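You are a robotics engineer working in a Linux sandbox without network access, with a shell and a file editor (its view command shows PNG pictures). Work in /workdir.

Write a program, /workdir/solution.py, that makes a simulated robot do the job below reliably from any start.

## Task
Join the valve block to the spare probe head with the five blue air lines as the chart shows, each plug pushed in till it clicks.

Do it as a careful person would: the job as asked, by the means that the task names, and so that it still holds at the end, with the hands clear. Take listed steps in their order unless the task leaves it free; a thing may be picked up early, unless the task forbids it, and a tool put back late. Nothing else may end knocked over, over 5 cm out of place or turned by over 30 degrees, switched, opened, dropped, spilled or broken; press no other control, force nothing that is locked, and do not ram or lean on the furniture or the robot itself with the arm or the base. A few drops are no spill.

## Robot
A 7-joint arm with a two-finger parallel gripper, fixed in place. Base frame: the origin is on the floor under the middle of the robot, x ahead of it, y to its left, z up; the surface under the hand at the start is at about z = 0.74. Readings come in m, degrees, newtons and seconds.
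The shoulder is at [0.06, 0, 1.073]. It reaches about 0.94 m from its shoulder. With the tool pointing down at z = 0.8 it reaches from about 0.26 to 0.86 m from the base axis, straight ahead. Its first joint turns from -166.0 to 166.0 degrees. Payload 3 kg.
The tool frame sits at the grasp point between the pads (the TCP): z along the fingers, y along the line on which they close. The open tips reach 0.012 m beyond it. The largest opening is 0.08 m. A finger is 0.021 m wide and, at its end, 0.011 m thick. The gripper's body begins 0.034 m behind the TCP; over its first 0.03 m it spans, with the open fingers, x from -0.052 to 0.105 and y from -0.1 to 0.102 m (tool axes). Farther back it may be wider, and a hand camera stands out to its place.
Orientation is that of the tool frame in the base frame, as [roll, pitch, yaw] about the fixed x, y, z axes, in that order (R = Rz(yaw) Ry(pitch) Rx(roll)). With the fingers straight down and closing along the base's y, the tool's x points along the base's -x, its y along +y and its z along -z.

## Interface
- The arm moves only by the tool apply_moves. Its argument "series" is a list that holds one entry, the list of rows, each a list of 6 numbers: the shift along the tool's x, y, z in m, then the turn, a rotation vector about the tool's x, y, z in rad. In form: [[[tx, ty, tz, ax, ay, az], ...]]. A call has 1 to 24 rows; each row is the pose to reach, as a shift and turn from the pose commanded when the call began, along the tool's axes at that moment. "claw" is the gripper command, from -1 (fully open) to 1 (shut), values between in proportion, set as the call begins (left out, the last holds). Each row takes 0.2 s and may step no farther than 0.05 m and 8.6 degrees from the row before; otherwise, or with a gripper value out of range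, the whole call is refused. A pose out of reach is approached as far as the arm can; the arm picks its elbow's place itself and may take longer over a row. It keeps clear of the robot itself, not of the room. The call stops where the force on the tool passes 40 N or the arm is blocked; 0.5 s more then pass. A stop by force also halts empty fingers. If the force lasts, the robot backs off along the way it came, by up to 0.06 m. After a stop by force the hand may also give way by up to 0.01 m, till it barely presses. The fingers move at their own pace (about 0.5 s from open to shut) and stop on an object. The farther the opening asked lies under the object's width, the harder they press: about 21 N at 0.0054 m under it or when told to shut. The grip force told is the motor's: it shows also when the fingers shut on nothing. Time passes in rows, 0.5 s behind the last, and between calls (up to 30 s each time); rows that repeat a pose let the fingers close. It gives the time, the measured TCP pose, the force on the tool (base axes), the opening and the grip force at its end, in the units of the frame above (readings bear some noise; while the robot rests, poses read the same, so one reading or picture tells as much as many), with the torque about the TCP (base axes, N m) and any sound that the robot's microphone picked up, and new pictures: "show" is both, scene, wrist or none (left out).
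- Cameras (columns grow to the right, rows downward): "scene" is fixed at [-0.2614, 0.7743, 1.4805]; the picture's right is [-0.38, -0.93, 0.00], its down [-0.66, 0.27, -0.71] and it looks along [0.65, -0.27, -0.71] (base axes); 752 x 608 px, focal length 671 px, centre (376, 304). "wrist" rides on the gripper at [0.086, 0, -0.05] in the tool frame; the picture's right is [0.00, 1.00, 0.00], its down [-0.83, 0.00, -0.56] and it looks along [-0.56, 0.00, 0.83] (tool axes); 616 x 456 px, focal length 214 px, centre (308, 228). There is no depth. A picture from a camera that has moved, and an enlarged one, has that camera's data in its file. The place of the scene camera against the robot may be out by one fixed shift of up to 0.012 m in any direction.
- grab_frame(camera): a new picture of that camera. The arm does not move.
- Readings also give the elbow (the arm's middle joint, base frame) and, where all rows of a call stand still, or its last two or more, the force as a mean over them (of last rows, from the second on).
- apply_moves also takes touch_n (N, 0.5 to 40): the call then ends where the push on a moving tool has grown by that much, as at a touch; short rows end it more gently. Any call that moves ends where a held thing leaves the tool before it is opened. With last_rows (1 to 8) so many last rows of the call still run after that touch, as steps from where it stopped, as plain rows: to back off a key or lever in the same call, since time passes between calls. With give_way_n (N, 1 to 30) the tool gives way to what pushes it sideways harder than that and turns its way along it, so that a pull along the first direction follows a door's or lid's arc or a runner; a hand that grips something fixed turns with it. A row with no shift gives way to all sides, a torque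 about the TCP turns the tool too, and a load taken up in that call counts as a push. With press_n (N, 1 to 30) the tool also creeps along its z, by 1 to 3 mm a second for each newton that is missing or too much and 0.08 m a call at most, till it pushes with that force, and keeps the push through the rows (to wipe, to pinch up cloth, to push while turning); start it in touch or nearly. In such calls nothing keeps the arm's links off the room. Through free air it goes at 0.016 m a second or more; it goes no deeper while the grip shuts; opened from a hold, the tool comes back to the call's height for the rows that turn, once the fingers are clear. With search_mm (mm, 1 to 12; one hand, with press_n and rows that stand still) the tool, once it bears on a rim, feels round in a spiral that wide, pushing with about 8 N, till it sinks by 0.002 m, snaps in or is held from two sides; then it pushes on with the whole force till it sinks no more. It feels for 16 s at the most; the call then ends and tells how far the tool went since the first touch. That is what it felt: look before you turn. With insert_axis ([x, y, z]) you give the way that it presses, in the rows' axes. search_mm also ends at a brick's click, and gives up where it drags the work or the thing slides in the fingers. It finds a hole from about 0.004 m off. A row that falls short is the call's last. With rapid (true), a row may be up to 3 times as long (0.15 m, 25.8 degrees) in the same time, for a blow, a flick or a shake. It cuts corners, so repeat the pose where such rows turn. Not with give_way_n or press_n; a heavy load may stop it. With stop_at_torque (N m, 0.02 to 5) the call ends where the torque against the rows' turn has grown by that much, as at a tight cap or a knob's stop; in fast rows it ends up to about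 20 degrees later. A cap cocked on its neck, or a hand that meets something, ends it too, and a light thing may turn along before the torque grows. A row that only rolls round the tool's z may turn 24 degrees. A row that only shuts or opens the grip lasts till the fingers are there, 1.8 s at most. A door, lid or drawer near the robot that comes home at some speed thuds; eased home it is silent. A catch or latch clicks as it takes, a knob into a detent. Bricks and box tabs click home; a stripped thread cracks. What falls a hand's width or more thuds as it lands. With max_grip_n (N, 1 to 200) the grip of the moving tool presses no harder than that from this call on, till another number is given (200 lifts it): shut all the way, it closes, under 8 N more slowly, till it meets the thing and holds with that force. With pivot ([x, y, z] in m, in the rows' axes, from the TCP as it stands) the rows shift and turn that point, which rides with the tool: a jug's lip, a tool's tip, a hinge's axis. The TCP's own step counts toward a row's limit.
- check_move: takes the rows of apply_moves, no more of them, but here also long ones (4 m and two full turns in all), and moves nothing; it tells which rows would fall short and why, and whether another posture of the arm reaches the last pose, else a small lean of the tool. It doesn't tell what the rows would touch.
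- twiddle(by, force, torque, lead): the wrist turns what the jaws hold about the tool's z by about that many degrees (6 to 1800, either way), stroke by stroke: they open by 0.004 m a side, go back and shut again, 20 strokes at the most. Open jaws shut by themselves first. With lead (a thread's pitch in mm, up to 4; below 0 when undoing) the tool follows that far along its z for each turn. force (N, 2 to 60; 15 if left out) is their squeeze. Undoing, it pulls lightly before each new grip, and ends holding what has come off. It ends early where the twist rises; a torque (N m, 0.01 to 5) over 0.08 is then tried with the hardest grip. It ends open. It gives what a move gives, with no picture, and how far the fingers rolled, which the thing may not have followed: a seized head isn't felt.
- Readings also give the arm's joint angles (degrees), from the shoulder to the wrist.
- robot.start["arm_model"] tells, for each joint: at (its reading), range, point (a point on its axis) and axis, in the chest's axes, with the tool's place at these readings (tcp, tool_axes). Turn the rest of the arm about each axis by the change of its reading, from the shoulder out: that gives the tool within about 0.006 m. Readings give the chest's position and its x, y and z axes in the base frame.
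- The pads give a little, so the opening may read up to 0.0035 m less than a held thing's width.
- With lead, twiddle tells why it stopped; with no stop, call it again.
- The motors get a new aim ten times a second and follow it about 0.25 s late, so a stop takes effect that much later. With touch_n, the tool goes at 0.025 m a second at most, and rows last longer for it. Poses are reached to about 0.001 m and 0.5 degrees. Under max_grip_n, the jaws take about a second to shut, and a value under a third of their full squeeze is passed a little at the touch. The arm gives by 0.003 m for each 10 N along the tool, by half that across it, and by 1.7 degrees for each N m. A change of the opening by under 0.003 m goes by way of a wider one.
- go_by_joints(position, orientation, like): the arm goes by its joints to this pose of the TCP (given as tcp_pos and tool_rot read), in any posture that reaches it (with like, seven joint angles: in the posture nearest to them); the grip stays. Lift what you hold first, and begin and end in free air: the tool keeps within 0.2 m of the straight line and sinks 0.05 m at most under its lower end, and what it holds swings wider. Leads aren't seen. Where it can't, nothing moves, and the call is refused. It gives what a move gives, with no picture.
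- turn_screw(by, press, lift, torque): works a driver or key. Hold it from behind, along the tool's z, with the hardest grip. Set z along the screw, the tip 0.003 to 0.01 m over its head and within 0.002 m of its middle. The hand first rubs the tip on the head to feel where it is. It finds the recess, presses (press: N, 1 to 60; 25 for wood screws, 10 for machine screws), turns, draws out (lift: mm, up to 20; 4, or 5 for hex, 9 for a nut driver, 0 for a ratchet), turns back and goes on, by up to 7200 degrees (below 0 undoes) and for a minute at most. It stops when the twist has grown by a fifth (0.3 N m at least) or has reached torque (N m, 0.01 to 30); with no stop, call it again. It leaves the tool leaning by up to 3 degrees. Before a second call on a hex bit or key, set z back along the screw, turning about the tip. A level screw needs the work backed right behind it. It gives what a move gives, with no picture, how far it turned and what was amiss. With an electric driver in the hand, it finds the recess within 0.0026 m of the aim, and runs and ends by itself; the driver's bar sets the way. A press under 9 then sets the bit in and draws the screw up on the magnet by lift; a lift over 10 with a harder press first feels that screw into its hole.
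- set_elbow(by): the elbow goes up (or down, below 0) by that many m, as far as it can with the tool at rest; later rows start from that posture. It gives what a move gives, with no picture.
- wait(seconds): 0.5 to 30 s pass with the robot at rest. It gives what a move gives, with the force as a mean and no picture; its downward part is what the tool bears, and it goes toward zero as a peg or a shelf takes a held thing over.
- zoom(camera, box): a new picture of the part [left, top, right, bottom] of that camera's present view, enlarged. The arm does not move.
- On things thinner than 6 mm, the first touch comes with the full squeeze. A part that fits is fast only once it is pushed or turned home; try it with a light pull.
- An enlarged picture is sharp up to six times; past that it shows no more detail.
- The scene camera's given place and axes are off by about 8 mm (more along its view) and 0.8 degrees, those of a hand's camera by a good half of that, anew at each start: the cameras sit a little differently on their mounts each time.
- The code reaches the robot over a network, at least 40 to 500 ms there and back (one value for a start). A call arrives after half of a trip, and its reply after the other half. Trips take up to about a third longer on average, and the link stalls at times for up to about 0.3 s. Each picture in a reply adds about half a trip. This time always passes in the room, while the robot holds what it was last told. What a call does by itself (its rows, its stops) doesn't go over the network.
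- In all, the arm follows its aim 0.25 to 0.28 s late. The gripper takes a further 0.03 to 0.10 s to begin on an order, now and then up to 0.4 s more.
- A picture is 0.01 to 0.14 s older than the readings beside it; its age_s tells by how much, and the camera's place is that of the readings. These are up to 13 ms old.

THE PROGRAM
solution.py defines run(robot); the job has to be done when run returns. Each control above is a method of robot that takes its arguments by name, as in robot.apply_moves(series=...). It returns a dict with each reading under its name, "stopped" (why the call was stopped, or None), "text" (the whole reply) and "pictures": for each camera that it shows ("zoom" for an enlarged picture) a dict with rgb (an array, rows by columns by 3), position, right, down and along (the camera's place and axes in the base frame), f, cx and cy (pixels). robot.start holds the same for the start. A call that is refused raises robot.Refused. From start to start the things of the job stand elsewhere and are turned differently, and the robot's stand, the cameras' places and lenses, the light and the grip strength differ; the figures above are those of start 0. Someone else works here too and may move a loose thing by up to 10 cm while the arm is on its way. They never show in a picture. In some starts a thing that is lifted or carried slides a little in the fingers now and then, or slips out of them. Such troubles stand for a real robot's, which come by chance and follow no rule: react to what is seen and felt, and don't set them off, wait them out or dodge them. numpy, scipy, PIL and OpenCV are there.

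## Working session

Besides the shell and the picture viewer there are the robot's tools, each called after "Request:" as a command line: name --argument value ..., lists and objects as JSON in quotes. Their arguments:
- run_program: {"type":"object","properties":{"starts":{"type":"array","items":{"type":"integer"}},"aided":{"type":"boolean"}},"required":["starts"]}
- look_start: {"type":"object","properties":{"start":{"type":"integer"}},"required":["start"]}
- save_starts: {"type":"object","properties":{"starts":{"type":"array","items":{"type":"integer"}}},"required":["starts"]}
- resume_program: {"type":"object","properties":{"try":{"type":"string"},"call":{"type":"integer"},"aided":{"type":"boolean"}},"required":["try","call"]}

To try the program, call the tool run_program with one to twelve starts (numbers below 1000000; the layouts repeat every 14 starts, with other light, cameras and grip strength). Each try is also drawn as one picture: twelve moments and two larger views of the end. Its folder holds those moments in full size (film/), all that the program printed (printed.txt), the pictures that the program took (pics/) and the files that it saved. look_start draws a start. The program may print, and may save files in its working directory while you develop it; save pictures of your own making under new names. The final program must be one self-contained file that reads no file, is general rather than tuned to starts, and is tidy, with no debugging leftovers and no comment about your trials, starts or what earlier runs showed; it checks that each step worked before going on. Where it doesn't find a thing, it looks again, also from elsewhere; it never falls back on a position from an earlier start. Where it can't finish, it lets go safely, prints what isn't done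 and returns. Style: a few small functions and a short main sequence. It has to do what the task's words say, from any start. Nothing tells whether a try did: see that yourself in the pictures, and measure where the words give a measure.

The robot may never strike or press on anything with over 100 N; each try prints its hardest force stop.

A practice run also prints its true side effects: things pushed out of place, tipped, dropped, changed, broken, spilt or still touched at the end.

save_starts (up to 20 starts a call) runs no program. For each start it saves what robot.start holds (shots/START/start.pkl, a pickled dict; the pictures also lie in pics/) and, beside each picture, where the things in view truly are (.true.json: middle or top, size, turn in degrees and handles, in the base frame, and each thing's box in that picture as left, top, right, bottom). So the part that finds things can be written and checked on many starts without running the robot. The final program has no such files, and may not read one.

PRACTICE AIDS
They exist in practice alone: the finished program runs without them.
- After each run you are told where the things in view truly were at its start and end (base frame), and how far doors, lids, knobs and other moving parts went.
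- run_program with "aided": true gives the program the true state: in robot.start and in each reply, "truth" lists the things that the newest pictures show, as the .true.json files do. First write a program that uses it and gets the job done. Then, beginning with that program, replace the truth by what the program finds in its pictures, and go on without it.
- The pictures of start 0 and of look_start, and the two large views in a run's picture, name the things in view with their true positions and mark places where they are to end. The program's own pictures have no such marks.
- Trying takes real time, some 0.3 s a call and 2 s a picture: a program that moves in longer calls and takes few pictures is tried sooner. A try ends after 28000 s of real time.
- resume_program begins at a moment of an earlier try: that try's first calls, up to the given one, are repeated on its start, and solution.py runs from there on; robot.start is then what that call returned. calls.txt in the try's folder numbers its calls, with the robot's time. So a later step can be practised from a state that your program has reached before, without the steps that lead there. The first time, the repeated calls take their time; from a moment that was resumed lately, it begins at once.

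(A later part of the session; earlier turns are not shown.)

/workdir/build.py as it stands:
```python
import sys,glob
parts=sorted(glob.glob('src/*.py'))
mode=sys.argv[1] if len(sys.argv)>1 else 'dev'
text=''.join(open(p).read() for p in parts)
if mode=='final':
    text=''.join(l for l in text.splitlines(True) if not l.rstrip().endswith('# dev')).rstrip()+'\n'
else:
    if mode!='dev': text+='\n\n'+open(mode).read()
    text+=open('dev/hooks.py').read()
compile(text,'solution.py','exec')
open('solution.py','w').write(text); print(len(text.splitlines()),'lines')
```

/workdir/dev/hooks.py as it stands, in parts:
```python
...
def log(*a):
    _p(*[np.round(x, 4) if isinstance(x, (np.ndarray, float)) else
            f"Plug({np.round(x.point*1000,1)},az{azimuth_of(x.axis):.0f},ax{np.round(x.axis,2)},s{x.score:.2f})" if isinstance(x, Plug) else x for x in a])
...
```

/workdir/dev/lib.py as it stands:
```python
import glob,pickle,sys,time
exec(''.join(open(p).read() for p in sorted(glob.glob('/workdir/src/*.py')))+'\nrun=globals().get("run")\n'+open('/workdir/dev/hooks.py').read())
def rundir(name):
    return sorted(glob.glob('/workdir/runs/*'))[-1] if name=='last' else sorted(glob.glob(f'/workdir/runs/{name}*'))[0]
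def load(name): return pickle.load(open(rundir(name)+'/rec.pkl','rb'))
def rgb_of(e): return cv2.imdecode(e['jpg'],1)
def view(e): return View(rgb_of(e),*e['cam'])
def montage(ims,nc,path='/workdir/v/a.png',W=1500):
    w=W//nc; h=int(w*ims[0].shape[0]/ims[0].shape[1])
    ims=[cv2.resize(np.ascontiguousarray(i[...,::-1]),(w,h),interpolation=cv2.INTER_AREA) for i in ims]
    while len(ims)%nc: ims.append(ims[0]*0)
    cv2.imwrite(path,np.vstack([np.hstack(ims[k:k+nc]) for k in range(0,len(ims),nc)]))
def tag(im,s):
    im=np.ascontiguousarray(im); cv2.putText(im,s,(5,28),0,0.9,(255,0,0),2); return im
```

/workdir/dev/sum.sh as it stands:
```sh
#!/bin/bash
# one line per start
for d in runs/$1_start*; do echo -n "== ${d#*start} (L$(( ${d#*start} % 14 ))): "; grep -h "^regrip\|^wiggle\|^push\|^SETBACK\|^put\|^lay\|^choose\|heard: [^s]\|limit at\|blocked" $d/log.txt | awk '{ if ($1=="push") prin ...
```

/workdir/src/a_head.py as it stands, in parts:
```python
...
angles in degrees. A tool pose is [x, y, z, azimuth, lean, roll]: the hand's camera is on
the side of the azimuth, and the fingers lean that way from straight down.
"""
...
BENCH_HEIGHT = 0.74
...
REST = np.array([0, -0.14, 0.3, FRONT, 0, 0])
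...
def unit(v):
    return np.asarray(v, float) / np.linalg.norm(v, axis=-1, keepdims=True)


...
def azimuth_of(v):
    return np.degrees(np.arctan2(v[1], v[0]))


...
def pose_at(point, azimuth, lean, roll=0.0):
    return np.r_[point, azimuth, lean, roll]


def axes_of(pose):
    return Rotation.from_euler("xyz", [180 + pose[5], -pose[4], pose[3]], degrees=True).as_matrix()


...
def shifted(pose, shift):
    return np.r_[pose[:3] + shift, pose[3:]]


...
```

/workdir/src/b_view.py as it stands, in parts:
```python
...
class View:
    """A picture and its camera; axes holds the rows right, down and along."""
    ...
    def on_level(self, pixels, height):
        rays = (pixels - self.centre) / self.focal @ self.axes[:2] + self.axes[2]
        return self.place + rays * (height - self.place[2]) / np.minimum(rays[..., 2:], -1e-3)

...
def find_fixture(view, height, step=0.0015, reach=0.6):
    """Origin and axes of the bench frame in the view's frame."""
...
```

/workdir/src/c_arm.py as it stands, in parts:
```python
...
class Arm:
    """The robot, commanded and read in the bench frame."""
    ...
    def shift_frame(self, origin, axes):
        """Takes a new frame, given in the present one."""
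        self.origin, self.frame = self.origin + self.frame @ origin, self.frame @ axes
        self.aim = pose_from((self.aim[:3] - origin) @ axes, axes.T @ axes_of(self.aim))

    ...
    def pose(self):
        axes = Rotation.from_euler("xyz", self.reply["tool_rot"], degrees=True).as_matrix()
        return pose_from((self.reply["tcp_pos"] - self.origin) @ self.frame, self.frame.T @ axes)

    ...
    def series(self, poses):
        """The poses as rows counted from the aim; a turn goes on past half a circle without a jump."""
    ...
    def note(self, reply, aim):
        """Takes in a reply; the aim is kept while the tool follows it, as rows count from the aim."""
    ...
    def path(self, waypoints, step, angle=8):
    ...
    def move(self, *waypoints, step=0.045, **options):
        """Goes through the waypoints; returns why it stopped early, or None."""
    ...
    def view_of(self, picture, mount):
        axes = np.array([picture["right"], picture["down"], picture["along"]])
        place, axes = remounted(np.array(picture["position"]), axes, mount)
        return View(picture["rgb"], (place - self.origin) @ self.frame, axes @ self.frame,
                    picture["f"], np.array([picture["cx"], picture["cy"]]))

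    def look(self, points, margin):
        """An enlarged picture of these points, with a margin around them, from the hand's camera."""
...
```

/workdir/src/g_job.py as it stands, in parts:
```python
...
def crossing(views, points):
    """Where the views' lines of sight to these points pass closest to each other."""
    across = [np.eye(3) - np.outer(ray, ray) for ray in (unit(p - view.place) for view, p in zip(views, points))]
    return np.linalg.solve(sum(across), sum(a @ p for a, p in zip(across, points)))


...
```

```bash
cd /workdir && dev/sum.sh 025; cat runs/025_start27/log.txt | cut -c1-220; python - <<'EOF'
import cv2,glob,numpy as np
fs=sorted(glob.glob('runs/025_start27/pics/*.png')); print(fs)
ims=[cv2.resize(cv2.imread(f),(740,560)) for f in fs[:4]]
while len(ims)<4: ims.append(ims[0]*0)
cv2.imwrite('v/a.png',np.vstack([np.hstack(ims[:2]),np.hstack(ims[2:])]))
EOF
```

```text
== 26 (L12): Dl+ D+ Dl+ D+ Dl+ D+ Dl+ D+ Dl+ Dww+ ports ABCDE12345
== 27 (L13): == 28 (L0): Dl+ Dr+ Dl+ D+ Dl+ D+ oput Dl+ D+ oput Dl--+ D+ ports ABCDE12345
== 29 (L1): Dl+ D-+ Dl+ D+ Dl+ D+ oput Dl+ D+ oput Dl+ D+ ports ABCDE12345
== 30 (L2): o[the line is caught] Dl+ Dr+ Dl-+ D+ Dl+ D+ Dl+ D+ oput [the line has slipped out of the fi] o[the line is caught] o[the fingers closed on nothing] o[the fingers closed on nothing] o[the line has slipped out of the fi] o[the fingers closed on nothing] o[the fingers closed on nothing] o[the fingers closed on nothing] o[the fingers closed on nothing] o[the fingers closed on nothing] o{STOP}[the fingers closed on nothing] o[the fingers closed on nothing] [no plug lies where it can be taken] [no plug lies where it can be taken] [no plug lies where it can be taken] o[the fingers closed on nothing] ports BCDE1345
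== 31 (L3): Dl+ D+ Dl+ Dr+ Dl+ D+ oput Dl+ D+ oput Dl+ D+ ports ABCDE12345
== 32 (L4): Dl+ D-+ Dl+ D+ Dl+ D+ Dl+ D+ oput Dl+ Dww+ ports ABCDE12345
== 33 (L5): Dl+ D+ Dl+ D+ Dl+ D+ oput Dl+ D+ oput Dl+ D+ ports ABCDE12345
== 39 (L11): oput {thud}o[the plug is unclear from close by] oput Dl+ oput Drput Drput D+ Dl+ D+ Dl+ D+ oput Dl+ D+ oput Dl+ D+ ports ABCDE12345
  [1 rise] [-240.9  332.4 1049.7] [180   0   0] miss 0.3 0.0 F [ 0.4 -0.2  0.1] gap 79.8 q [69, -31, 58, 138, 29, 63, 109] el 1.37
  [5 swing_to] [ -48.  -387.   307.9] [-119    0    0] miss 251.7 28.8 F [-0.4  0.7  0.3] gap 79.8 q [21, -79, 67, 132, 66, 98, 49] el 1.17 out of reach, approached as far as the arm can: row 4 (row 4: the arm would meet
  [6 from_near] [ -48.4 -387.2  307.9] [-119    0    0] miss 395.2 28.6 F [ 0.3 -0.1  0.9] gap 79.8 q [21, -79, 67, 132, 66, 98, 48] el 1.17 out of reach, approached as far as the arm can: row 1 (row 1: the arm would mee
  <pic 0 from_near>
  [8 swing_to] [ -48.3 -387.3  307.9] [-119    0    0] miss 252.1 28.6 F [ 0.8  1.3 -0.3] gap 79.8 q [21, -79, 67, 132, 66, 98, 48] el 1.17 out of reach, approached as far as the arm can: row 1 (row 1: the arm would meet
  [8 from_near] [ -48.3 -387.3  307.9] [-119    0    0] miss 381.6 43.6 F [-0.5 -0.1 -0.3] gap 79.8 q [21, -79, 67, 132, 66, 98, 48] el 1.17 out of reach, approached as far as the arm can: row 1 (row 1: the arm would mee
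  <pic 1 from_near>
  [10 swing_to] [ -48.3 -387.3  307.9] [-119    0    0] miss 252.1 28.6 F [-0.8  1.1 -0.1] gap 79.8 q [21, -79, 67, 132, 66, 98, 48] el 1.17 out of reach, approached as far as the arm can: row 1 (row 1: the arm would mee
  [11 from_near] [ -48.3 -387.3  307.9] [-119    0    0] miss 360.9 13.6 F [ 0.4 -0.5 -0.4] gap 79.8 q [21, -79, 67, 132, 66, 98, 48] el 1.17 out of reach, approached as far as the arm can: row 1 (row 1: the arm would me
  <pic 2 from_near>
['runs/025_start27/pics/000_scene.png', 'runs/025_start27/pics/000_wrist.png', 'runs/025_start27/pics/006_zoom.png', 'runs/025_start27/pics/010_zoom.png', 'runs/025_start27/pics/015_zoom.png']
```

View /workdir/v/a.png

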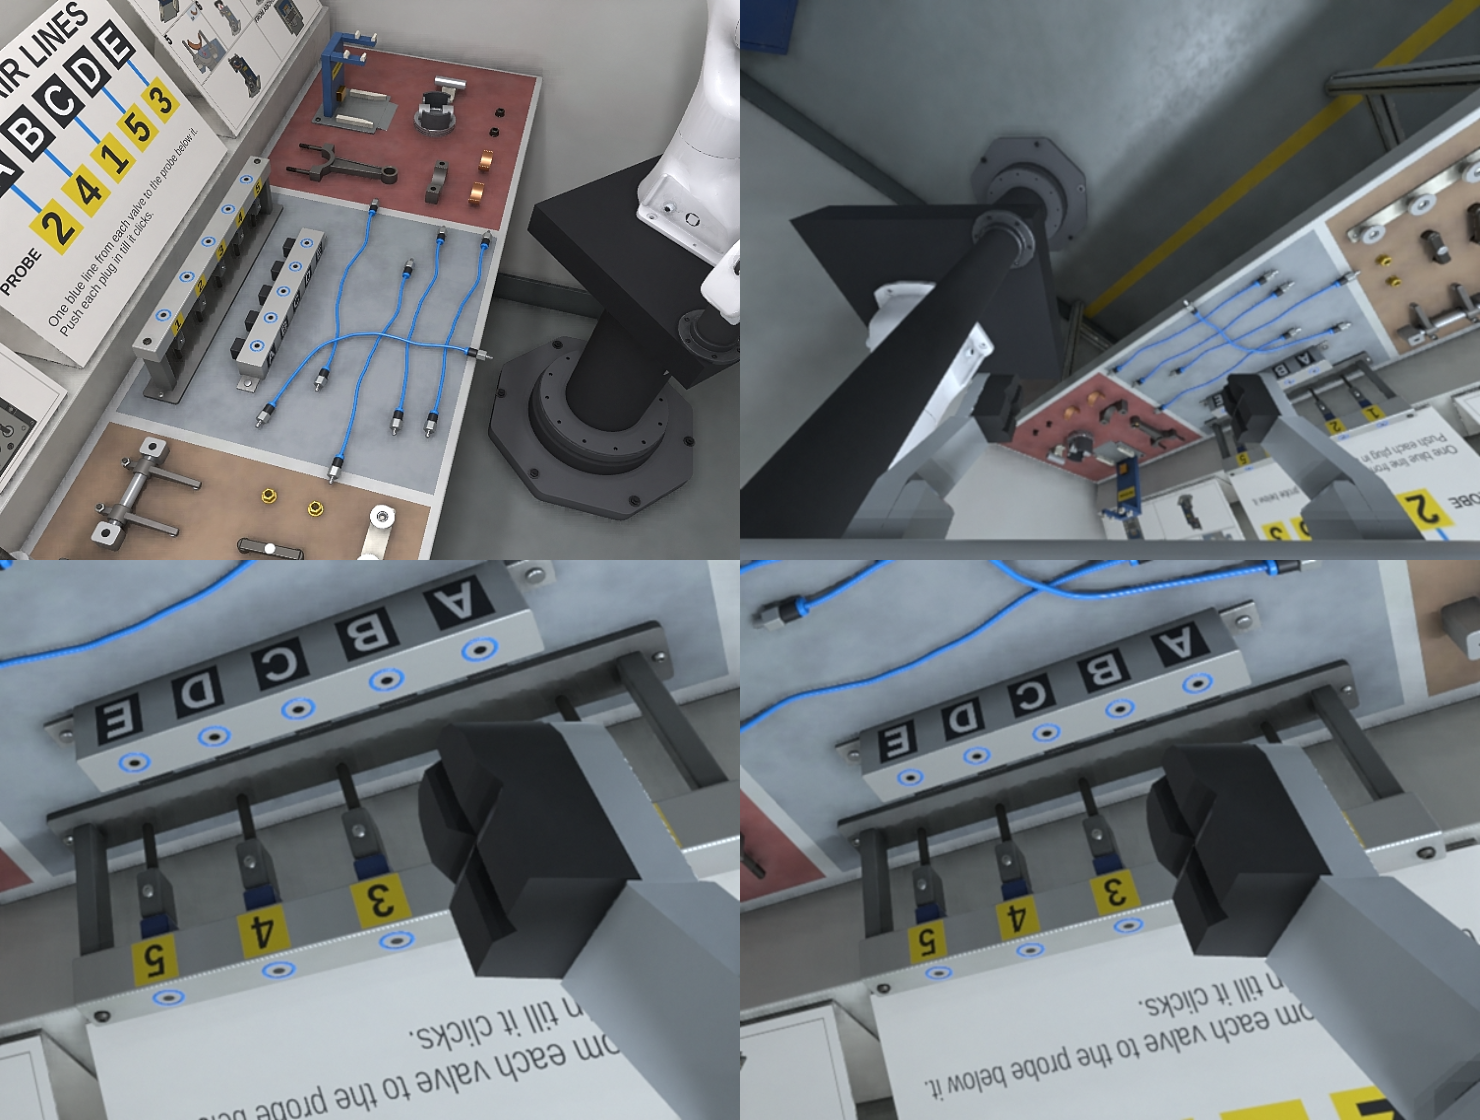

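```bash
cd /workdir && sed -n 2p runs/025_start27/log.txt | cut -c130-; head -8 runs/025_start27/calls.txt; head -8 runs/013_start13/log.txt | cut -c1-250; head -5 runs/013_start13/calls.txt; python - <<'EOF'
import pickle,glob,numpy as np
np.set_printoptions(suppress=True,precision=3,linewidth=200)
seen=set()
for f in sorted(glob.glob('shots/*/start.pkl'),key=lambda f:int(f.split('/')[1])):
    n=int(f.split('/')[1])
    if n%14 in seen: continue
    seen.add(n%14)
    s=pickle.load(open(f,'rb'))
    print(n,np.array(s['tcp_pos']),np.array(s['tool_rot']).round(),np.array(s['joint angles']).round(),'cam',np.array(s['pictures']['scene']['position']))
print(s['arm_model'])
EOF
```

```text
9] el 1.17 out of reach, approached as far as the arm can: row 4 (row 4: the arm would meet the robot's body; short by 0.031 m and 4.0 degrees)
1 1.1 s apply_moves
2 5.2 s apply_moves
3 6.0 s apply_moves
4 6.2 s zoom
5 7.6 s apply_moves
6 8.5 s apply_moves
7 8.7 s zoom
8 10.1 s apply_moves
  [1 rise] [  94.   551.9 1102.4] [-180    0    0] miss 0.6 0.0 F [ 0.1 -0.4  0. ] gap 79.9 q [84, 0, 2, 114, 0, 66, 86] el 1.39
  [4 from_near] [  1.1  -0.4 243. ] [-90   4   0] miss 1.1 0.2 F [ 0.3  0.1 -0.5] gap 79.9 q [77, 22, 4, 100, 1, 60, 37] el 1.33
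  <pic 0 from_near>
  [7 from_near] [-11.3  35.9 208.6] [-135    9    0] miss 1.7 0.1 F [0.6 0.6 0.4] gap 79.9 q [78, 34, 0, 89, 10, 60, 72] el 1.29
  <pic 1 from_near>
  [10 from_near] [ -0.1 -36.6 205.8] [-90 -14   0] miss 1.4 0.1 F [ 0.4  0.1 -0.6] gap 79.9 q [86, 18, -1, 118, -14, 35, 49] el 1.35
  <pic 2 from_near>
  [14 from_near] [ 11.2  36.8 210.9] [-45   9   0] miss 1.0 0.3 F [-0.1 -0.9  1.4] gap 79.9 q [72, 36, 9, 83, -7, 70, -8] el 1.28
1 1.1 s apply_moves
2 4.3 s apply_moves
3 4.6 s zoom
4 7.3 s apply_moves
5 7.6 s zoom
0 [0.368 0.357 1.107] [-180.    0.  180.] [ 47. -15.   2. 129.   0.  65.  49.] cam [-0.261  0.774  1.48 ]
1 [-0.002  0.464  1.074] [-180.    0.  180.] [ 50. -20.  45. 133.  15.  62.  86.] cam [ 0.234 -0.07   1.431]
2 [-0.096  0.475  1.094] [ 180.    0. -180.] [ 60. -13.  45. 125.  10.  64. 100.] cam [-0.69   0.989  1.668]
3 [0.322 0.363 1.093] [-180.    0.  180.] [ 71. -19. -16. 135.  -6.  64.  59.] cam [-0.179  1.056  1.501]
4 [0.197 0.359 1.111] [ 180.    0. -180.] [ 68. -31.   1. 143.   0.  68.  69.] cam [ 0.355 -0.145  1.372]
5 [-0.246  0.489  1.029] [ 180.    0. -180.] [  49.   42.   87.  113.  -45.   71. -208.] cam [-0.264  0.745  1.592]
6 [-0.111  0.472  1.111] [-180.    0.  180.] [ 65. -13.  42. 123.   9.  67. 103.] cam [ 0.197 -0.05   1.502]
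7 [0.07  0.545 1.104] [ 180.    0. -180.] [ 84.  -2.   5. 116.   0.  66.  89.] cam [0.304 0.014 1.587]
8 [0.479 0.29  1.037] [-180.    0. -180.] [ 35.  -4.   0. 129.   0.  55.  35.] cam [-0.272  0.664  1.587]
9 [-0.171  0.458  1.069] [-180.    0.  180.] [118.  -6.  -1. 126.  -0.  60. 117.] cam [0.365 0.069 1.538]
10 [0.417 0.255 1.109] [-180.    0. -180.] [ 35. -20.   1. 135.   0.  66.  35.] cam [-0.366  0.718  1.493]
11 [0.261 0.451 1.049] [-180.    0.  180.] [ 66.  -8.   0. 131.   0.  57.  66.] cam [-0.515  0.563  1.337]
12 [0.456 0.224 1.069] [-180.    0.  180.] [ 18. -16.  11. 136.   4.  60.  27.] cam [-0.197  0.64   1.603]
13 [0.094 0.552 1.093] [-180.    0. -180.] [ 84.  -0.   2. 115.   0.  65.  86.] cam [-0.497  0.731  1.477]
{'at': [84.16, -0.05, 2.34, 115.29, 0.03, 64.72, 86.48], 'range': [[-164.0, 164.0], [-99.0, 99.0], [-164.0, 164.0], [6.0, 174.0], [-164.0, 164.0], [-33.0, 179.0], [-209.0, 119.0]], 'point': [[0.06, 0.0, 0.0], [0.06, 0.0, 0.0], [0.06, -0.0003, 0.316], [0.065, 0.0821, 0.3161], [0.0884, 0.4639, 0.227], [0.0884, 0.4639, 0.227], [0.0937, 0.5518, 0.12]], 'axis': [[0.0, 0.0, 1.0], [-0.9948, 0.1017, 0.0], [-0.0001, -0.0009, 1.0], [-0.9981, 0.061, 0.0], [0.0552, 0.9029, -0.4264], [-0.9981, 0.0612, 0.0004], [-0.0003, 0.0008, -1.0]], 'slides': [False, False, False, False, False, False, False], 'tcp': [0.0937, 0.5519, 0.02], 'tool_axes': [[-1.0, -0.0002, 0.0003], [-0.0002, 1.0, 0.0008], [-0.0003, 0.0008, -1.0]]}
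```

```bash
cd /workdir && cat runs/025_start27/pics/000_scene.json | tr -d '\n ' | cut -c1-400; echo; ls runs/025_start27/film; ls shots | tr '\n' ' '; python - <<'EOF'
import cv2,glob,numpy as np
fs=sorted(glob.glob('runs/025_start27/film/*.png'))
im=cv2.imread('runs/025_start27/film.png'); print(im.shape)
cv2.imwrite('v/a.png',cv2.resize(im,None,fx=1400/im.shape[1],fy=1400/im.shape[1],interpolation=cv2.INTER_AREA))
EOF
```

```text
{"position":[-0.3975,0.841,1.5424],"right":[-0.4889,-0.8723,0.0],"down":[-0.6778,0.3799,-0.6295],"along":[0.5491,-0.3077,-0.777],"f":723.7,"cx":376.0,"cy":304.0,"age_s":0.052}

00_0s.png
01_0s.png
02_5s.png
03_5s.png
04_5s.png
05_5s.png
06_11s.png
07_11s.png
08_11s.png
09_11s.png
10_11s.png
11_11s.png
0 1 10 11 12 13 14 15 16 17 18 19 2 3 4 5 6 7 8 9 (1000, 1280, 3)
```

View /workdir/v/a.png

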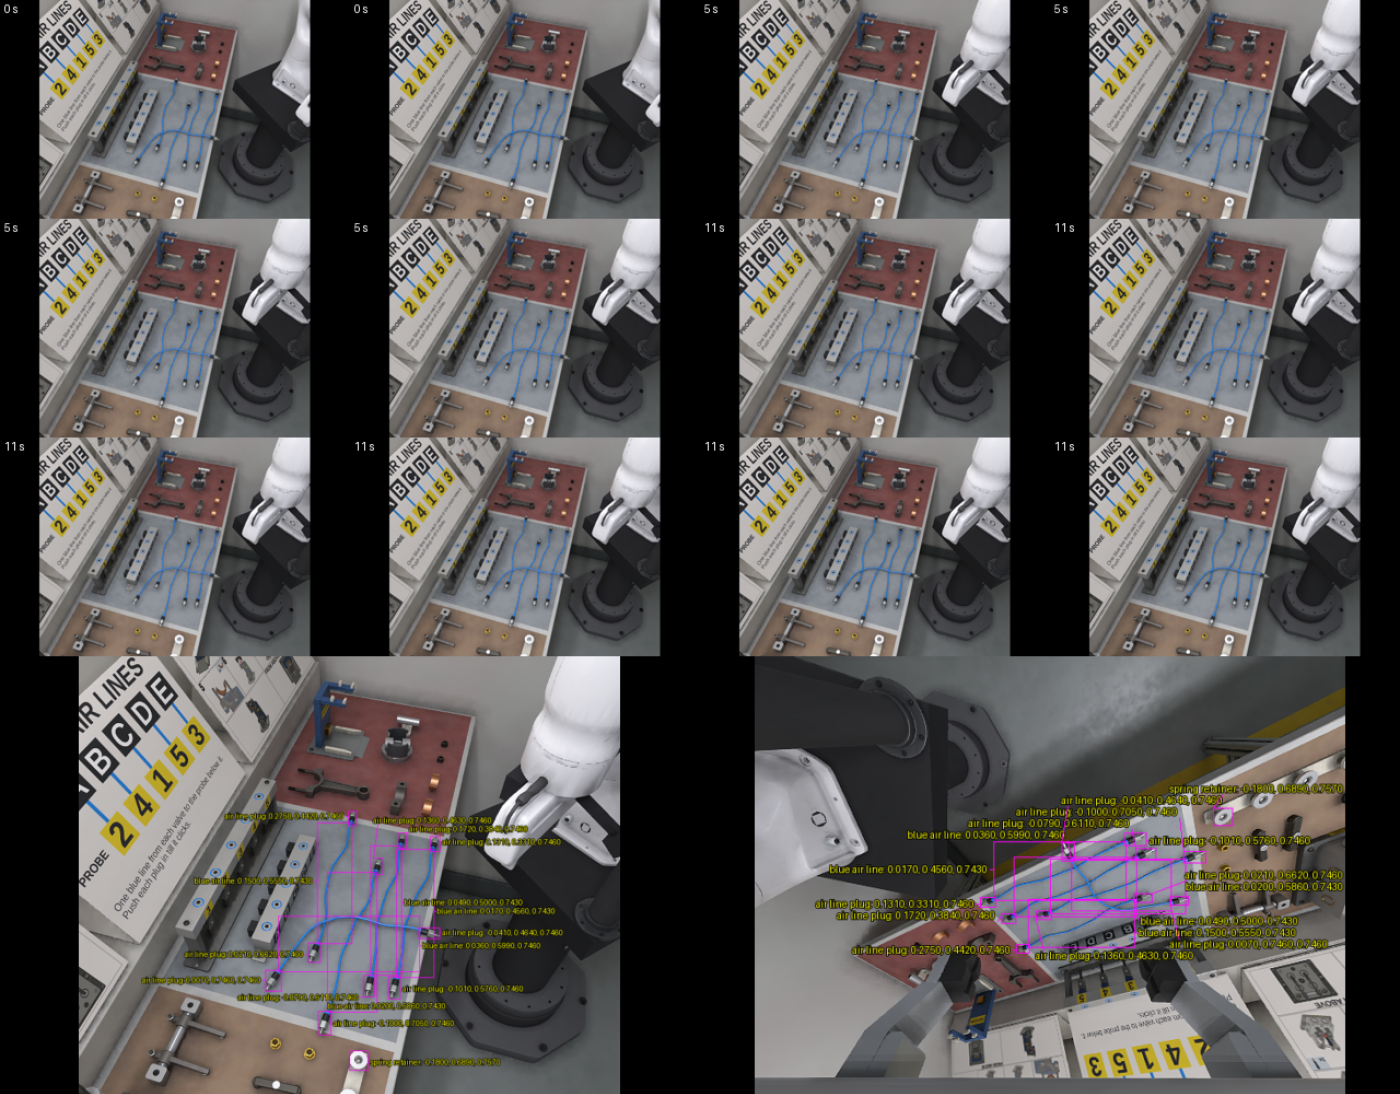

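Request:
save_starts --starts '[27,40,41,42,43,44,45,46,47,48,49,50,51,52,53,54,55,56,57,58]'

```text
shots/27: start.pkl, pics/000_scene.true.json, pics/000_wrist.true.json
shots/40: start.pkl, pics/000_scene.true.json, pics/000_wrist.true.json
shots/41: start.pkl, pics/000_scene.true.json, pics/000_wrist.true.json
shots/42: start.pkl, pics/000_scene.true.json, pics/000_wrist.true.json
shots/43: start.pkl, pics/000_scene.true.json, pics/000_wrist.true.json
shots/44: start.pkl, pics/000_scene.true.json, pics/000_wrist.true.json
shots/45: start.pkl, pics/000_scene.true.json, pics/000_wrist.true.json
shots/46: start.pkl, pics/000_scene.true.json, pics/000_wrist.true.json
shots/47: start.pkl, pics/000_scene.true.json, pics/000_wrist.true.json
shots/48: start.pkl, pics/000_scene.true.json, pics/000_wrist.true.json
shots/49: start.pkl, pics/000_scene.true.json, pics/000_wrist.true.json
shots/50: start.pkl, pics/000_scene.true.json, pics/000_wrist.true.json
shots/51: start.pkl, pics/000_scene.true.json, pics/000_wrist.true.json
shots/52: start.pkl, pics/000_scene.true.json, pics/000_wrist.true.json
shots/53: start.pkl, pics/000_scene.true.json, pics/000_wrist.true.json
shots/54: start.pkl, pics/000_scene.true.json, pics/000_wrist.true.json
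shots/55: start.pkl, pics/000_scene.true.json, pics/000_wrist.true.json
shots/56: start.pkl, pics/000_scene.true.json, pics/000_wrist.true.json
shots/57: start.pkl, pics/000_scene.true.json, pics/000_wrist.true.json
shots/58: start.pkl, pics/000_scene.true.json, pics/000_wrist.true.json
```

```bash
cd /workdir && cat > /tmp/t34.py <<'EOF'
import pickle,glob,numpy as np
np.set_printoptions(suppress=True,precision=2,linewidth=200)
for f in sorted(glob.glob('shots/*/start.pkl'),key=lambda f:int(f.split('/')[1])):
    n=int(f.split('/')[1])
    if n<14: continue
    s=pickle.load(open(f,'rb'))
    print(n,n%14,np.array(s['tcp_pos']),np.array(s['joint angles']).round().astype(int))
EOF
python /tmp/t34.py; for d in runs/015_* runs/025_*; do echo -n "${d#*start} "; head -1 $d/log.txt | sed -E 's/.*rise\] (\[[^]]*\]).* q (\[[^]]*\]).*/\1 \2/'; done
```

```text
14 0 [0.38 0.3  1.11] [ 42 -21   0 134   0  66  42]
15 1 [0.19 0.46 1.11] [ 74 -14   0 128   0  66  74]
16 2 [-0.13  0.47  1.08] [ 82  -8  29 126   5  61 109]
17 3 [0.2  0.39 1.09] [ 70 -24   0 140   0  64  70]
18 4 [-0.12  0.46  1.04] [ 74 -10  37 132   7  56 107]
19 5 [0.14 0.38 1.11] [ 77 -30   1 143   1  67  78]
27 13 [-0.24  0.33  1.04] [ 69 -30  60 138  30  62 109]
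40 12 [0.18 0.42 1.09] [ 72 -20   1 138   0  62  73]
41 13 [0.42 0.37 1.04] [ 45  -4   1 127   0  57  46]
42 0 [0.02 0.56 1.03] [ 94   4   0 119   0  57  94]
43 1 [0.19 0.41 1.09] [ 71 -22   1 139   0  63  72]
44 2 [-0.09  0.48  1.09] [ 60 -13  45 125  10  64 100]
45 3 [0.48 0.23 1.05] [ 29 -11   0 135   0  56  29]
46 4 [0.29 0.43 1.07] [ 62 -10   0 130   0  60  62]
47 5 [0.25 0.46 1.1 ] [ 67 -10   0 125   0  65  67]
48 6 [0.36 0.28 1.09] [ 54 -26 -10 142  -5  63  48]
49 7 [-0.09  0.48  1.1 ] [ 60 -14  44 124  10  66  99]
50 8 [0.37 0.42 1.07] [ 53  -4   0 123   0  61  53]
51 9 [0.33 0.41 1.12] [ 56 -11   0 125   0  67  56]
52 10 [0.37 0.37 1.11] [ 50 -13   0 128   0  65  50]
53 11 [-0.01  0.45  1.1 ] [ 49 -26  44 132  19  68  83]
54 12 [-0.11  0.47  1.09] [ 59 -13  48 126  11  63 101]
55 13 [0.37 0.38 1.1 ] [ 49 -11   1 126   0  65  50]
56 0 [-0.03  0.48  1.07] [ 56 -13  43 130  10  60  93]
57 1 [-0.05  0.46  1.07] [ 55 -20  46 133  16  62  92]
58 2 [-0.18  0.36  1.14] [ 58 -43  52 131  33  80  95]
14 [ 383.1  296.5 1123.3] [42, -21, 1, 133, 0, 68, 42]
16 [-132.1  466.8 1086.2] [82, -9, 29, 125, 5, 63, 109]
19 [ 138.5  375.5 1118.1] [77, -31, 1, 142, 1, 69, 78]
20 [ -23.2  484.1 1073.9] [42, -17, 54, 129, 16, 62, 88]
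21 [  46.2  470.1 1081.5] [59, -16, 30, 132, 9, 62, 84]
22 [  97.3  433.1 1075. ] [72, -20, 12, 139, 5, 61, 81]
23 [-118.2  458.3 1050.7] [76, -10, 35, 131, 7, 57, 106]
24 [ 380.7  279.9 1100. ] [40, -22, 1, 138, 0, 65, 41]
25 [ -32.   484.  1073.8] [50, -14, 49, 129, 12, 62, 91]
26 [ 468.2  229.6 1045. ] [29, -12, 0, 136, 0, 56, 29]
27 [-240.9  332.4 1049.7] [69, -31, 58, 138, 29, 63, 109]
28 [ 228.1  349.1 1061.3] [63, -28, 1, 148, 1, 60, 64]
29 [  11.3  497.5 1056.6] [40, -12, 54, 129, 12, 59, 87]
30 [ 313.3  409.4 1139.9] [58, -14, 0, 124, 0, 70, 58]
31 [ 403.1   78.  1097.4] [14, -37, -1, 149, -1, 67, 14]
32 [ 226.3  450.8 1118. ] [69, -14, 0, 126, 0, 67, 70]
33 [ 262.5  457.6 1104.6] [66, -10, 1, 124, 0, 65, 66]
39 [ 220.2  445.  1041.4] [70, -11, 1, 135, 0, 55, 70]
```

```bash
cd /workdir && cat > dev/e8.py <<'EOF'
def run(robot):
    arm = Arm(robot)
    arm.shift_frame(*find_fixture(arm.view_of(robot.start["pictures"]["scene"], np.zeros(6)), BENCH_HEIGHT))
    def swing(pose, like=True):
        position = arm.origin + arm.frame @ pose[:3]
        orientation = Rotation.from_matrix(arm.frame @ axes_of(pose)).as_euler("xyz", degrees=True)
        kw = dict(like=[float(azimuth_of(position)), 10, 0, 115, 0, 65, 0]) if like else {}
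        try:
            arm.note(robot.go_by_joints(position=position.tolist(), orientation=orientation.tolist(), **kw), pose)
            log("swung", like); return True
        except robot.Refused as e:
            log("refused", like, str(e)[:400])
    if swing(REST): return
    def chk(name, *way):
        log(name, robot.check_move(series=arm.series(arm.path(way, 0.1, 70)))["text"][:500].replace("\n", " | "))
    here = arm.aim
    out = unit((arm.reply["tcp_pos"] - np.array([0.06, 0, 0])) * [1, 1, 0]) @ arm.frame
    chk("radial", shifted(here, 0.15 * out), np.r_[REST[:3], here[3:]])
    chk("straight", np.r_[REST[:3], here[3:]])
    chk("y", shifted(here, 0.18 * Y @ arm.frame), np.r_[REST[:3], here[3:]])
    arm.move(shifted(here, 0.15 * out))
    if swing(REST): return
    arm.move(np.r_[REST[:3], here[3:]])
    swing(REST)
EOF
python build.py dev/e8.py
```

```text
1206 lines
```

Request:
run_program --starts '[27,58]'

```text
start 27: the program ran to its end; ended at 8 s after 8 calls; force stops 0; side effects: none; picture: runs/027_start27/film.png
truly, at the start (base frame, m): blue air line middle [0.017, 0.456, 0.743]; air line plug middle [-0.101, 0.576, 0.746], turned 138.0 degrees; air line plug middle [0.131, 0.331, 0.746], turned 129.0 degrees; blue air line middle [0.049, 0.5, 0.743]; air line plug middle [-0.079, 0.611, 0.746], turned 136.0 degrees; air line plug middle [0.172, 0.384, 0.746], turned 130.0 degrees; blue air line middle [0.02, 0.586, 0.743]; air line plug middle [-0.1, 0.705, 0.746], turned 132.0 degrees; air line plug middle [0.136, 0.463, 0.746], turned 127.0 degrees; blue air line middle [0.15, 0.555, 0.743]; air line plug middle [0.021, 0.662, 0.746], turned 127.0 degrees; air line plug middle [0.275, 0.442, 0.746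], turned 114.0 degrees; blue air line middle [0.036, 0.599, 0.746]; air line plug middle [0.007, 0.746, 0.746], turned 134.0 degrees; air line plug middle [-0.041, 0.464, 0.746], turned -135.0 degrees
truly, at the end (base frame, m): blue air line middle [0.017, 0.456, 0.743]; air line plug middle [-0.101, 0.576, 0.746], turned 138.0 degrees; air line plug middle [0.131, 0.331, 0.746], turned 129.0 degrees; blue air line middle [0.049, 0.5, 0.743]; air line plug middle [-0.079, 0.611, 0.746], turned 136.0 degrees; air line plug middle [0.172, 0.384, 0.746], turned 130.0 degrees; blue air line middle [0.02, 0.586, 0.743]; air line plug middle [-0.1, 0.705, 0.746], turned 132.0 degrees; air line plug middle [0.136, 0.463, 0.746], turned 127.0 degrees; blue air line middle [0.15, 0.555, 0.743]; air line plug middle [0.021, 0.662, 0.746], turned 127.0 degrees; air line plug middle [0.275, 0.442, 0.746], turned 114.0 degrees; blue air line middle [0.036, 0.599, 0.746]; air line plug middle [0.007, 0.746, 0.746], turned 134.0 degrees; air line plug middle [-0.041, 0.464, 0.746], turned -135.0 degrees; spring retainer middle [-0.18, 0.689, 0.757], turned -45.0 degrees
real time 13

start 58: the program ran to its end; ended at 8 s after 8 calls; force stops 0; side effects: none; picture: runs/027_start58/film.png
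truly, at the start (base frame, m): blue air line middle [0.003, 0.46, 0.743]; air line plug middle [-0.117, 0.579, 0.746], turned 132.0 degrees; air line plug middle [0.119, 0.338, 0.746], turned 127.0 degrees; blue air line middle [0.07, 0.468, 0.743]; air line plug middle [-0.042, 0.594, 0.746], turned 129.0 degrees; air line plug middle [0.177, 0.338, 0.746], turned 123.0 degrees; blue air line middle [0.043, 0.537, 0.743]; air line plug middle [-0.075, 0.658, 0.746], turned 132.0 degrees; air line plug middle [0.157, 0.413, 0.746], turned 126.0 degrees; blue air line middle [0.099, 0.558, 0.743]; air line plug middle [-0.028, 0.669, 0.746], turned 136.0 degrees; air line plug middle [0.222, 0.442, 0.746], turned 130.0 degrees; blue air line middle [0.196, 0.651, 0.743]; air line plug middle [0.061, 0.753, 0.746], turned 31.0 degrees; air line plug middle [0.327, 0.545, 0.747], turned -77.0 degrees
truly, at the end (base frame, m): blue air line middle [0.003, 0.46, 0.743]; air line plug middle [-0.117, 0.579, 0.746], turned 132.0 degrees; air line plug middle [0.119, 0.338, 0.746], turned 127.0 degrees; blue air line middle [0.07, 0.468, 0.743]; air line plug middle [-0.042, 0.594, 0.746], turned 129.0 degrees; air line plug middle [0.177, 0.338, 0.746], turned 123.0 degrees; blue air line middle [0.043, 0.537, 0.743]; air line plug middle [-0.075, 0.658, 0.746], turned 132.0 degrees; air line plug middle [0.157, 0.413, 0.746], turned 126.0 degrees; blue air line middle [0.099, 0.558, 0.743]; air line plug middle [-0.028, 0.669, 0.746], turned 136.0 degrees; air line plug middle [0.222, 0.442, 0.746], turned 130.0 degrees; blue air line middle [0.196, 0.651, 0.743]; air line plug middle [0.061, 0.753, 0.746], turned 31.0 degrees; air line plug middle [0.327, 0.545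, 0.747], turned -77.0 degrees; spring retainer middle [-0.144, 0.653, 0.757], turned -45.0 degrees
real time 14
```

```bash
cd /workdir && for d in runs/026_*; do echo $d; cut -c1-600 $d/log.txt; done
```

```text
runs/026_*cut: 'runs/026_*/log.txt': No such file or directory
```

```bash
cd /workdir && for d in runs/027_*; do echo $d; cut -c1-520 $d/log.txt; done
```

```text
runs/027_start27
refused True it found no way there; nothing moved
radial would fall short: row 6, 7 (row 6: the arm would meet the robot's body; short by 0.027 m and 0.0 degrees; another posture of the arm reaches the last pose)
straight would fall short: row 2, 3, 4 (row 2: the arm would meet the robot's body; short by 0.05 m and 0.0 degrees; another posture of the arm reaches the last pose)
y would fall short: row 5, 6 (row 5: the arm would meet the robot's body; short by 0.051 m and 0.0 degrees; another posture of the arm reaches the last pose)
  [5 run] [-225.1 -520.8  299.8] [-135    0    0] miss 1.2 0.1 F [0.4 0.1 0.1] gap 79.8 q [20, -66, 83, 105, 65, 90, 94] el 1.21
refused True it found no way there; nothing moved
  [8 run] [ -58.6 -240.9  300.6] [-135    0    0] miss 116.7 0.1 F [-1.6 -1.   0.2] gap 79.8 q [-4, -76, 74, 118, 70, 98, 54] el 1.17 out of reach, approached as far as the arm can: row 8 (row 8: the arm would meet the robot's body; short by 0.03 m and 0.0 degrees)
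refused True it found no way there; nothing moved
runs/027_start58
refused True it found no way there; nothing moved
radial would fall short: row 6 (row 6: the arm would meet the robot's body; short by 0.079 m and 0.0 degrees; another posture of the arm reaches the last pose)
straight would fall short: row 2, 3, 4 (row 2: the arm would meet the robot's body; short by 0.079 m and 0.0 degrees; another posture of the arm reaches the last pose)
y would fall short: row 4, 5 (row 4: the arm would meet the robot's body; short by 0.021 m and 0.0 degrees; another posture of the arm reaches the last pose)
  [5 run] [-233.5 -403.5  395.8] [-136    0    0] miss 1.3 0.1 F [-1.1  0.4 -0.7] gap 79.9 q [14, -60, 75, 101, 57, 97, 87] el 1.25
refused True it found no way there; nothing moved
  [8 run] [ -53.2 -197.3  322.3] [-136    0    0] miss 81.3 0.1 F [-0.4 -0.3 -0.1] gap 79.9 q [-8, -82, 68, 121, 71, 104, 47] el 1.15 out of reach, approached as far as the arm can: row 8 (row 8: the arm would meet the robot's body; short by 0.041 m and 0.0 degrees)
refused True it found no way there; nothing moved
```

```bash
cd /workdir && cat > /tmp/t35.py <<'EOF'
exec(open('/workdir/dev/lib.py').read())
def V(p): return View(p['rgb'],np.array(p['position']),np.array([p['right'],p['down'],p['along']]),p['f'],np.array([p['cx'],p['cy']]))
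s=pickle.load(open('shots/27/start.pkl','rb'))
a,b=V(s['pictures']['scene']),V(s['pictures']['wrist'])
print(crossing([a,b],[a.on_level(np.array([727.,364]),0.7),b.on_level(np.array([219.,195]),0.7)]), s['elbow'])
ims=[]
for n in (27,58,5,44,9,16):
    s=pickle.load(open(f'shots/{n}/start.pkl','rb')); ims.append(tag(s['pictures']['wrist']['rgb'].copy(),str(n)))
montage(ims,3)
EOF
python /tmp/t35.py
```

```text
[-0.15648919  0.17239645  0.74455053] [-0.0519, -0.0879, 1.3649]
```

View /workdir/v/a.png

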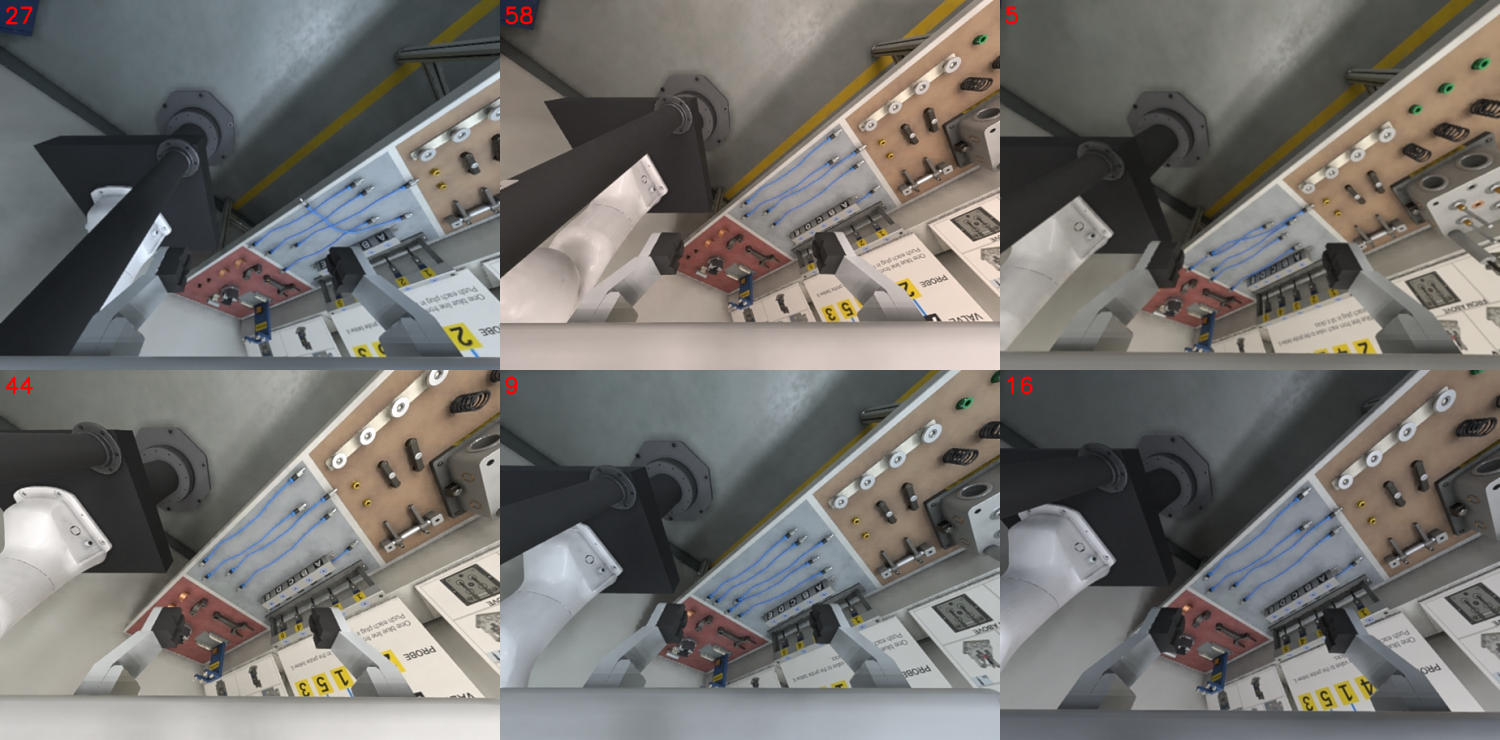

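```bash
cd /workdir && python - <<'EOF'
s=open('dev/e8.py').read()
s=s[:s.index('    here = arm.aim')]+'''    for k in range(4):
        arm.move(shifted(arm.aim, 0.08 * Z))
        chk("straight", np.r_[REST[:2], arm.aim[2:]])
        if swing(REST): return
'''
open('dev/e8.py','w').write(s)
EOF
python build.py dev/e8.py
```

```text
1201 lines
```

Request:
run_program --starts '[27,58]'

```text
start 27: the program ran to its end; ended at 7 s after 13 calls; force stops 0; side effects: none; picture: runs/028_start27/film.png
truly, at the start (base frame, m): blue air line middle [0.017, 0.456, 0.743]; air line plug middle [-0.101, 0.576, 0.746], turned 138.0 degrees; air line plug middle [0.131, 0.331, 0.746], turned 129.0 degrees; blue air line middle [0.049, 0.5, 0.743]; air line plug middle [-0.079, 0.611, 0.746], turned 136.0 degrees; air line plug middle [0.172, 0.384, 0.746], turned 130.0 degrees; blue air line middle [0.02, 0.586, 0.743]; air line plug middle [-0.1, 0.705, 0.746], turned 132.0 degrees; air line plug middle [0.136, 0.463, 0.746], turned 127.0 degrees; blue air line middle [0.15, 0.555, 0.743]; air line plug middle [0.021, 0.662, 0.746], turned 127.0 degrees; air line plug middle [0.275, 0.442, 0.746], turned 114.0 degrees; blue air line middle [0.036, 0.599, 0.746]; air line plug middle [0.007, 0.746, 0.746], turned 134.0 degrees; air line plug middle [-0.041, 0.464, 0.746], turned -135.0 degrees
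truly, at the end (base frame, m): blue air line middle [0.017, 0.456, 0.743]; air line plug middle [-0.101, 0.576, 0.746], turned 138.0 degrees; air line plug middle [0.131, 0.331, 0.746], turned 129.0 degrees; blue air line middle [0.049, 0.5, 0.743]; air line plug middle [-0.079, 0.611, 0.746], turned 136.0 degrees; air line plug middle [0.172, 0.384, 0.746], turned 130.0 degrees; blue air line middle [0.02, 0.586, 0.743]; air line plug middle [-0.1, 0.705, 0.746], turned 132.0 degrees; air line plug middle [0.136, 0.463, 0.746], turned 127.0 degrees; blue air line middle [0.15, 0.555, 0.743]; air line plug middle [0.021, 0.662, 0.746], turned 127.0 degrees; air line plug middle [0.275, 0.442, 0.746], turned 114.0 degrees; blue air line middle [0.036, 0.599, 0.746]; air line plug middle [0.007, 0.746, 0.746], turned 134.0 degrees; air line plug middle [-0.041, 0.464, 0.746], turned -135.0 degrees
real time 17

start 58: the program ran to its end; ended at 8 s after 13 calls; force stops 0; side effects: none; picture: runs/028_start58/film.png
truly, at the start (base frame, m): blue air line middle [0.003, 0.46, 0.743]; air line plug middle [-0.117, 0.579, 0.746], turned 132.0 degrees; air line plug middle [0.119, 0.338, 0.746], turned 127.0 degrees; blue air line middle [0.07, 0.468, 0.743]; air line plug middle [-0.042, 0.594, 0.746], turned 129.0 degrees; air line plug middle [0.177, 0.338, 0.746], turned 123.0 degrees; blue air line middle [0.043, 0.537, 0.743]; air line plug middle [-0.075, 0.658, 0.746], turned 132.0 degrees; air line plug middle [0.157, 0.413, 0.746], turned 126.0 degrees; blue air line middle [0.099, 0.558, 0.743]; air line plug middle [-0.028, 0.669, 0.746], turned 136.0 degrees; air line plug middle [0.222, 0.442, 0.746], turned 130.0 degrees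; blue air line middle [0.196, 0.651, 0.743]; air line plug middle [0.061, 0.753, 0.746], turned 31.0 degrees; air line plug middle [0.327, 0.545, 0.747], turned -77.0 degrees
truly, at the end (base frame, m): blue air line middle [0.003, 0.46, 0.743]; air line plug middle [-0.117, 0.579, 0.746], turned 132.0 degrees; air line plug middle [0.119, 0.338, 0.746], turned 127.0 degrees; blue air line middle [0.07, 0.468, 0.743]; air line plug middle [-0.042, 0.594, 0.746], turned 129.0 degrees; air line plug middle [0.177, 0.338, 0.746], turned 123.0 degrees; blue air line middle [0.043, 0.537, 0.743]; air line plug middle [-0.075, 0.658, 0.746], turned 132.0 degrees; air line plug middle [0.157, 0.413, 0.746], turned 126.0 degrees; blue air line middle [0.099, 0.558, 0.743]; air line plug middle [-0.028, 0.669, 0.746], turned 136.0 degrees; air line plug middle [0.222, 0.442, 0.746], turned 130.0 degrees; blue air line middle [0.196, 0.651, 0.743]; air line plug middle [0.061, 0.753, 0.746], turned 31.0 degrees; air line plug middle [0.327, 0.545, 0.747], turned -77.0 degrees
real time 19
```

```bash
cd /workdir && for d in $(ls -d runs/* | tail -2); do echo $d; cut -c1-320 $d/log.txt; done
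```

```text
runs/028_start27
refused True it found no way there; nothing moved
  [2 run] [ -75.4 -526.1  380.3] [-135    0    0] miss 1.4 0.0 F [0.6 0.1 0.2] gap 79.8 q [70, -34, 53, 130, 28, 74, 109] el 1.36
straight would fall short: row 2, 3, 4 (row 2: the arm would meet the robot's body; short by 0.05 m and 0.0 degrees; another posture of the arm reaches the last pose)
refused True it found no way there; nothing moved
  [4 run] [ -75.  -526.8  461.5] [-135    0    0] miss 1.8 0.0 F [-1.6 -1.1  0.2] gap 79.8 q [69, -34, 48, 120, 25, 86, 110] el 1.37
straight would fall short: row 2, 3, 4 (row 2: the arm would meet the robot's body; short by 0.097 m and 0.0 degrees; another posture of the arm reaches the last pose)
refused True it found no way there; nothing moved
  [5 run] [ -75.  -527.   469.9] [-135    0    0] miss 70.0 0.0 F [ 0.1  0.  -0.8] gap 79.8 q [69, -34, 48, 118, 25, 87, 110] el 1.37 out of reach, approached as far as the arm can: row 1 (row 1: the arm would meet the robot's body; short by 0.032 m and 0.0 degrees)
straight would fall short: row 1, 2, 3, 4 (row 1: the arm would meet the robot's body; short by 0.073 m and 0.0 degrees; another posture of the arm reaches the last pose)
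refused True it found no way there; nothing moved
  [6 run] [ -75.  -527.   469.8] [-135    0    0] miss 80.1 0.0 F [ 0.  -0.6 -0.2] gap 79.8 q [69, -34, 48, 118, 25, 87, 110] el 1.37 out of reach, approached as far as the arm can: row 1 (row 1: the arm would meet the robot's body; short by 0.04 m and 0.0 degrees)
straight would fall short: row 1, 2, 3, 4 (row 1: the arm would meet the robot's body; short by 0.073 m and 0.0 degrees; another posture of the arm reaches the last pose)
refused True it found no way there; nothing moved
runs/028_start58
refused True it found no way there; nothing moved
  [3 run] [ -87.2 -436.7  477.3] [-136    0    0] miss 1.4 0.0 F [-1.1  0.4 -0.6] gap 79.9 q [54, -44, 49, 120, 32, 92, 94] el 1.34
straight would fall short: row 1, 3, 4 (row 1: the arm would meet the robot's body; short by 0.01 m and 0.0 degrees; another posture of the arm reaches the last pose)
refused True it found no way there; nothing moved
  [4 run] [ -87.4 -436.7  481.2] [-136    0    0] miss 74.9 0.0 F [-0.4 -0.3 -0.1] gap 79.9 q [54, -44, 49, 119, 31, 93, 95] el 1.34 out of reach, approached as far as the arm can: row 1 (row 1: the arm would meet the robot's body; short by 0.035 m and 0.0 degrees)
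straight would fall short: row 1, 3, 4 (row 1: the arm would meet the robot's body; short by 0.027 m and 0.0 degrees; another posture of the arm reaches the last pose)
refused True it found no way there; nothing moved
  [6 run] [ -87.4 -436.8  481.1] [-136    0    0] miss 80.1 0.0 F [0.4 1.1 0.4] gap 79.9 q [54, -44, 49, 119, 31, 93, 95] el 1.34 out of reach, approached as far as the arm can: row 1 (row 1: the arm would meet the robot's body; short by 0.039 m and 0.0 degrees)
straight would fall short: row 1, 2, 3, 4 (row 1: the arm would meet the robot's body; short by 0.027 m and 0.0 degrees; another posture of the arm reaches the last pose)
refused True it found no way there; nothing moved
  [8 run] [ -87.4 -436.8  481.1] [-136    0    0] miss 80.0 0.0 F [ 0.6 -0.1  0.5] gap 79.9 q [54, -44, 49, 119, 31, 93, 95] el 1.34 out of reach, approached as far as the arm can: row 1 (row 1: the arm would meet the robot's body; short by 0.041 m and 0.0 degrees)
straight would fall short: row 1, 3, 4 (row 1: the arm would meet the robot's body; short by 0.027 m and 0.0 degrees; another posture of the arm reaches the last pose)
refused True it found no way there; nothing moved
```

```bash
cd /workdir && cat > dev/e9.py <<'EOF'
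def run(robot):
    arm = Arm(robot)
    arm.move(pose_at([0.25, 0.5, 1.25], 45, 0))
    arm.move(pose_at([0.25, 0.5, 1.25], 45, -45))
    arm.move(pose_at([0.25, 0.5, 1.25], 45, -60))
    arm.look(np.array([-0.156, 0.172, 1.2]), 0.8)
    arm.move(pose_at([-0.05, 0.62, 1.25], 80, -60))
    arm.look(np.array([-0.156, 0.172, 1.2]), 0.8)
EOF
python build.py dev/e9.py
```

```text
1190 lines
```

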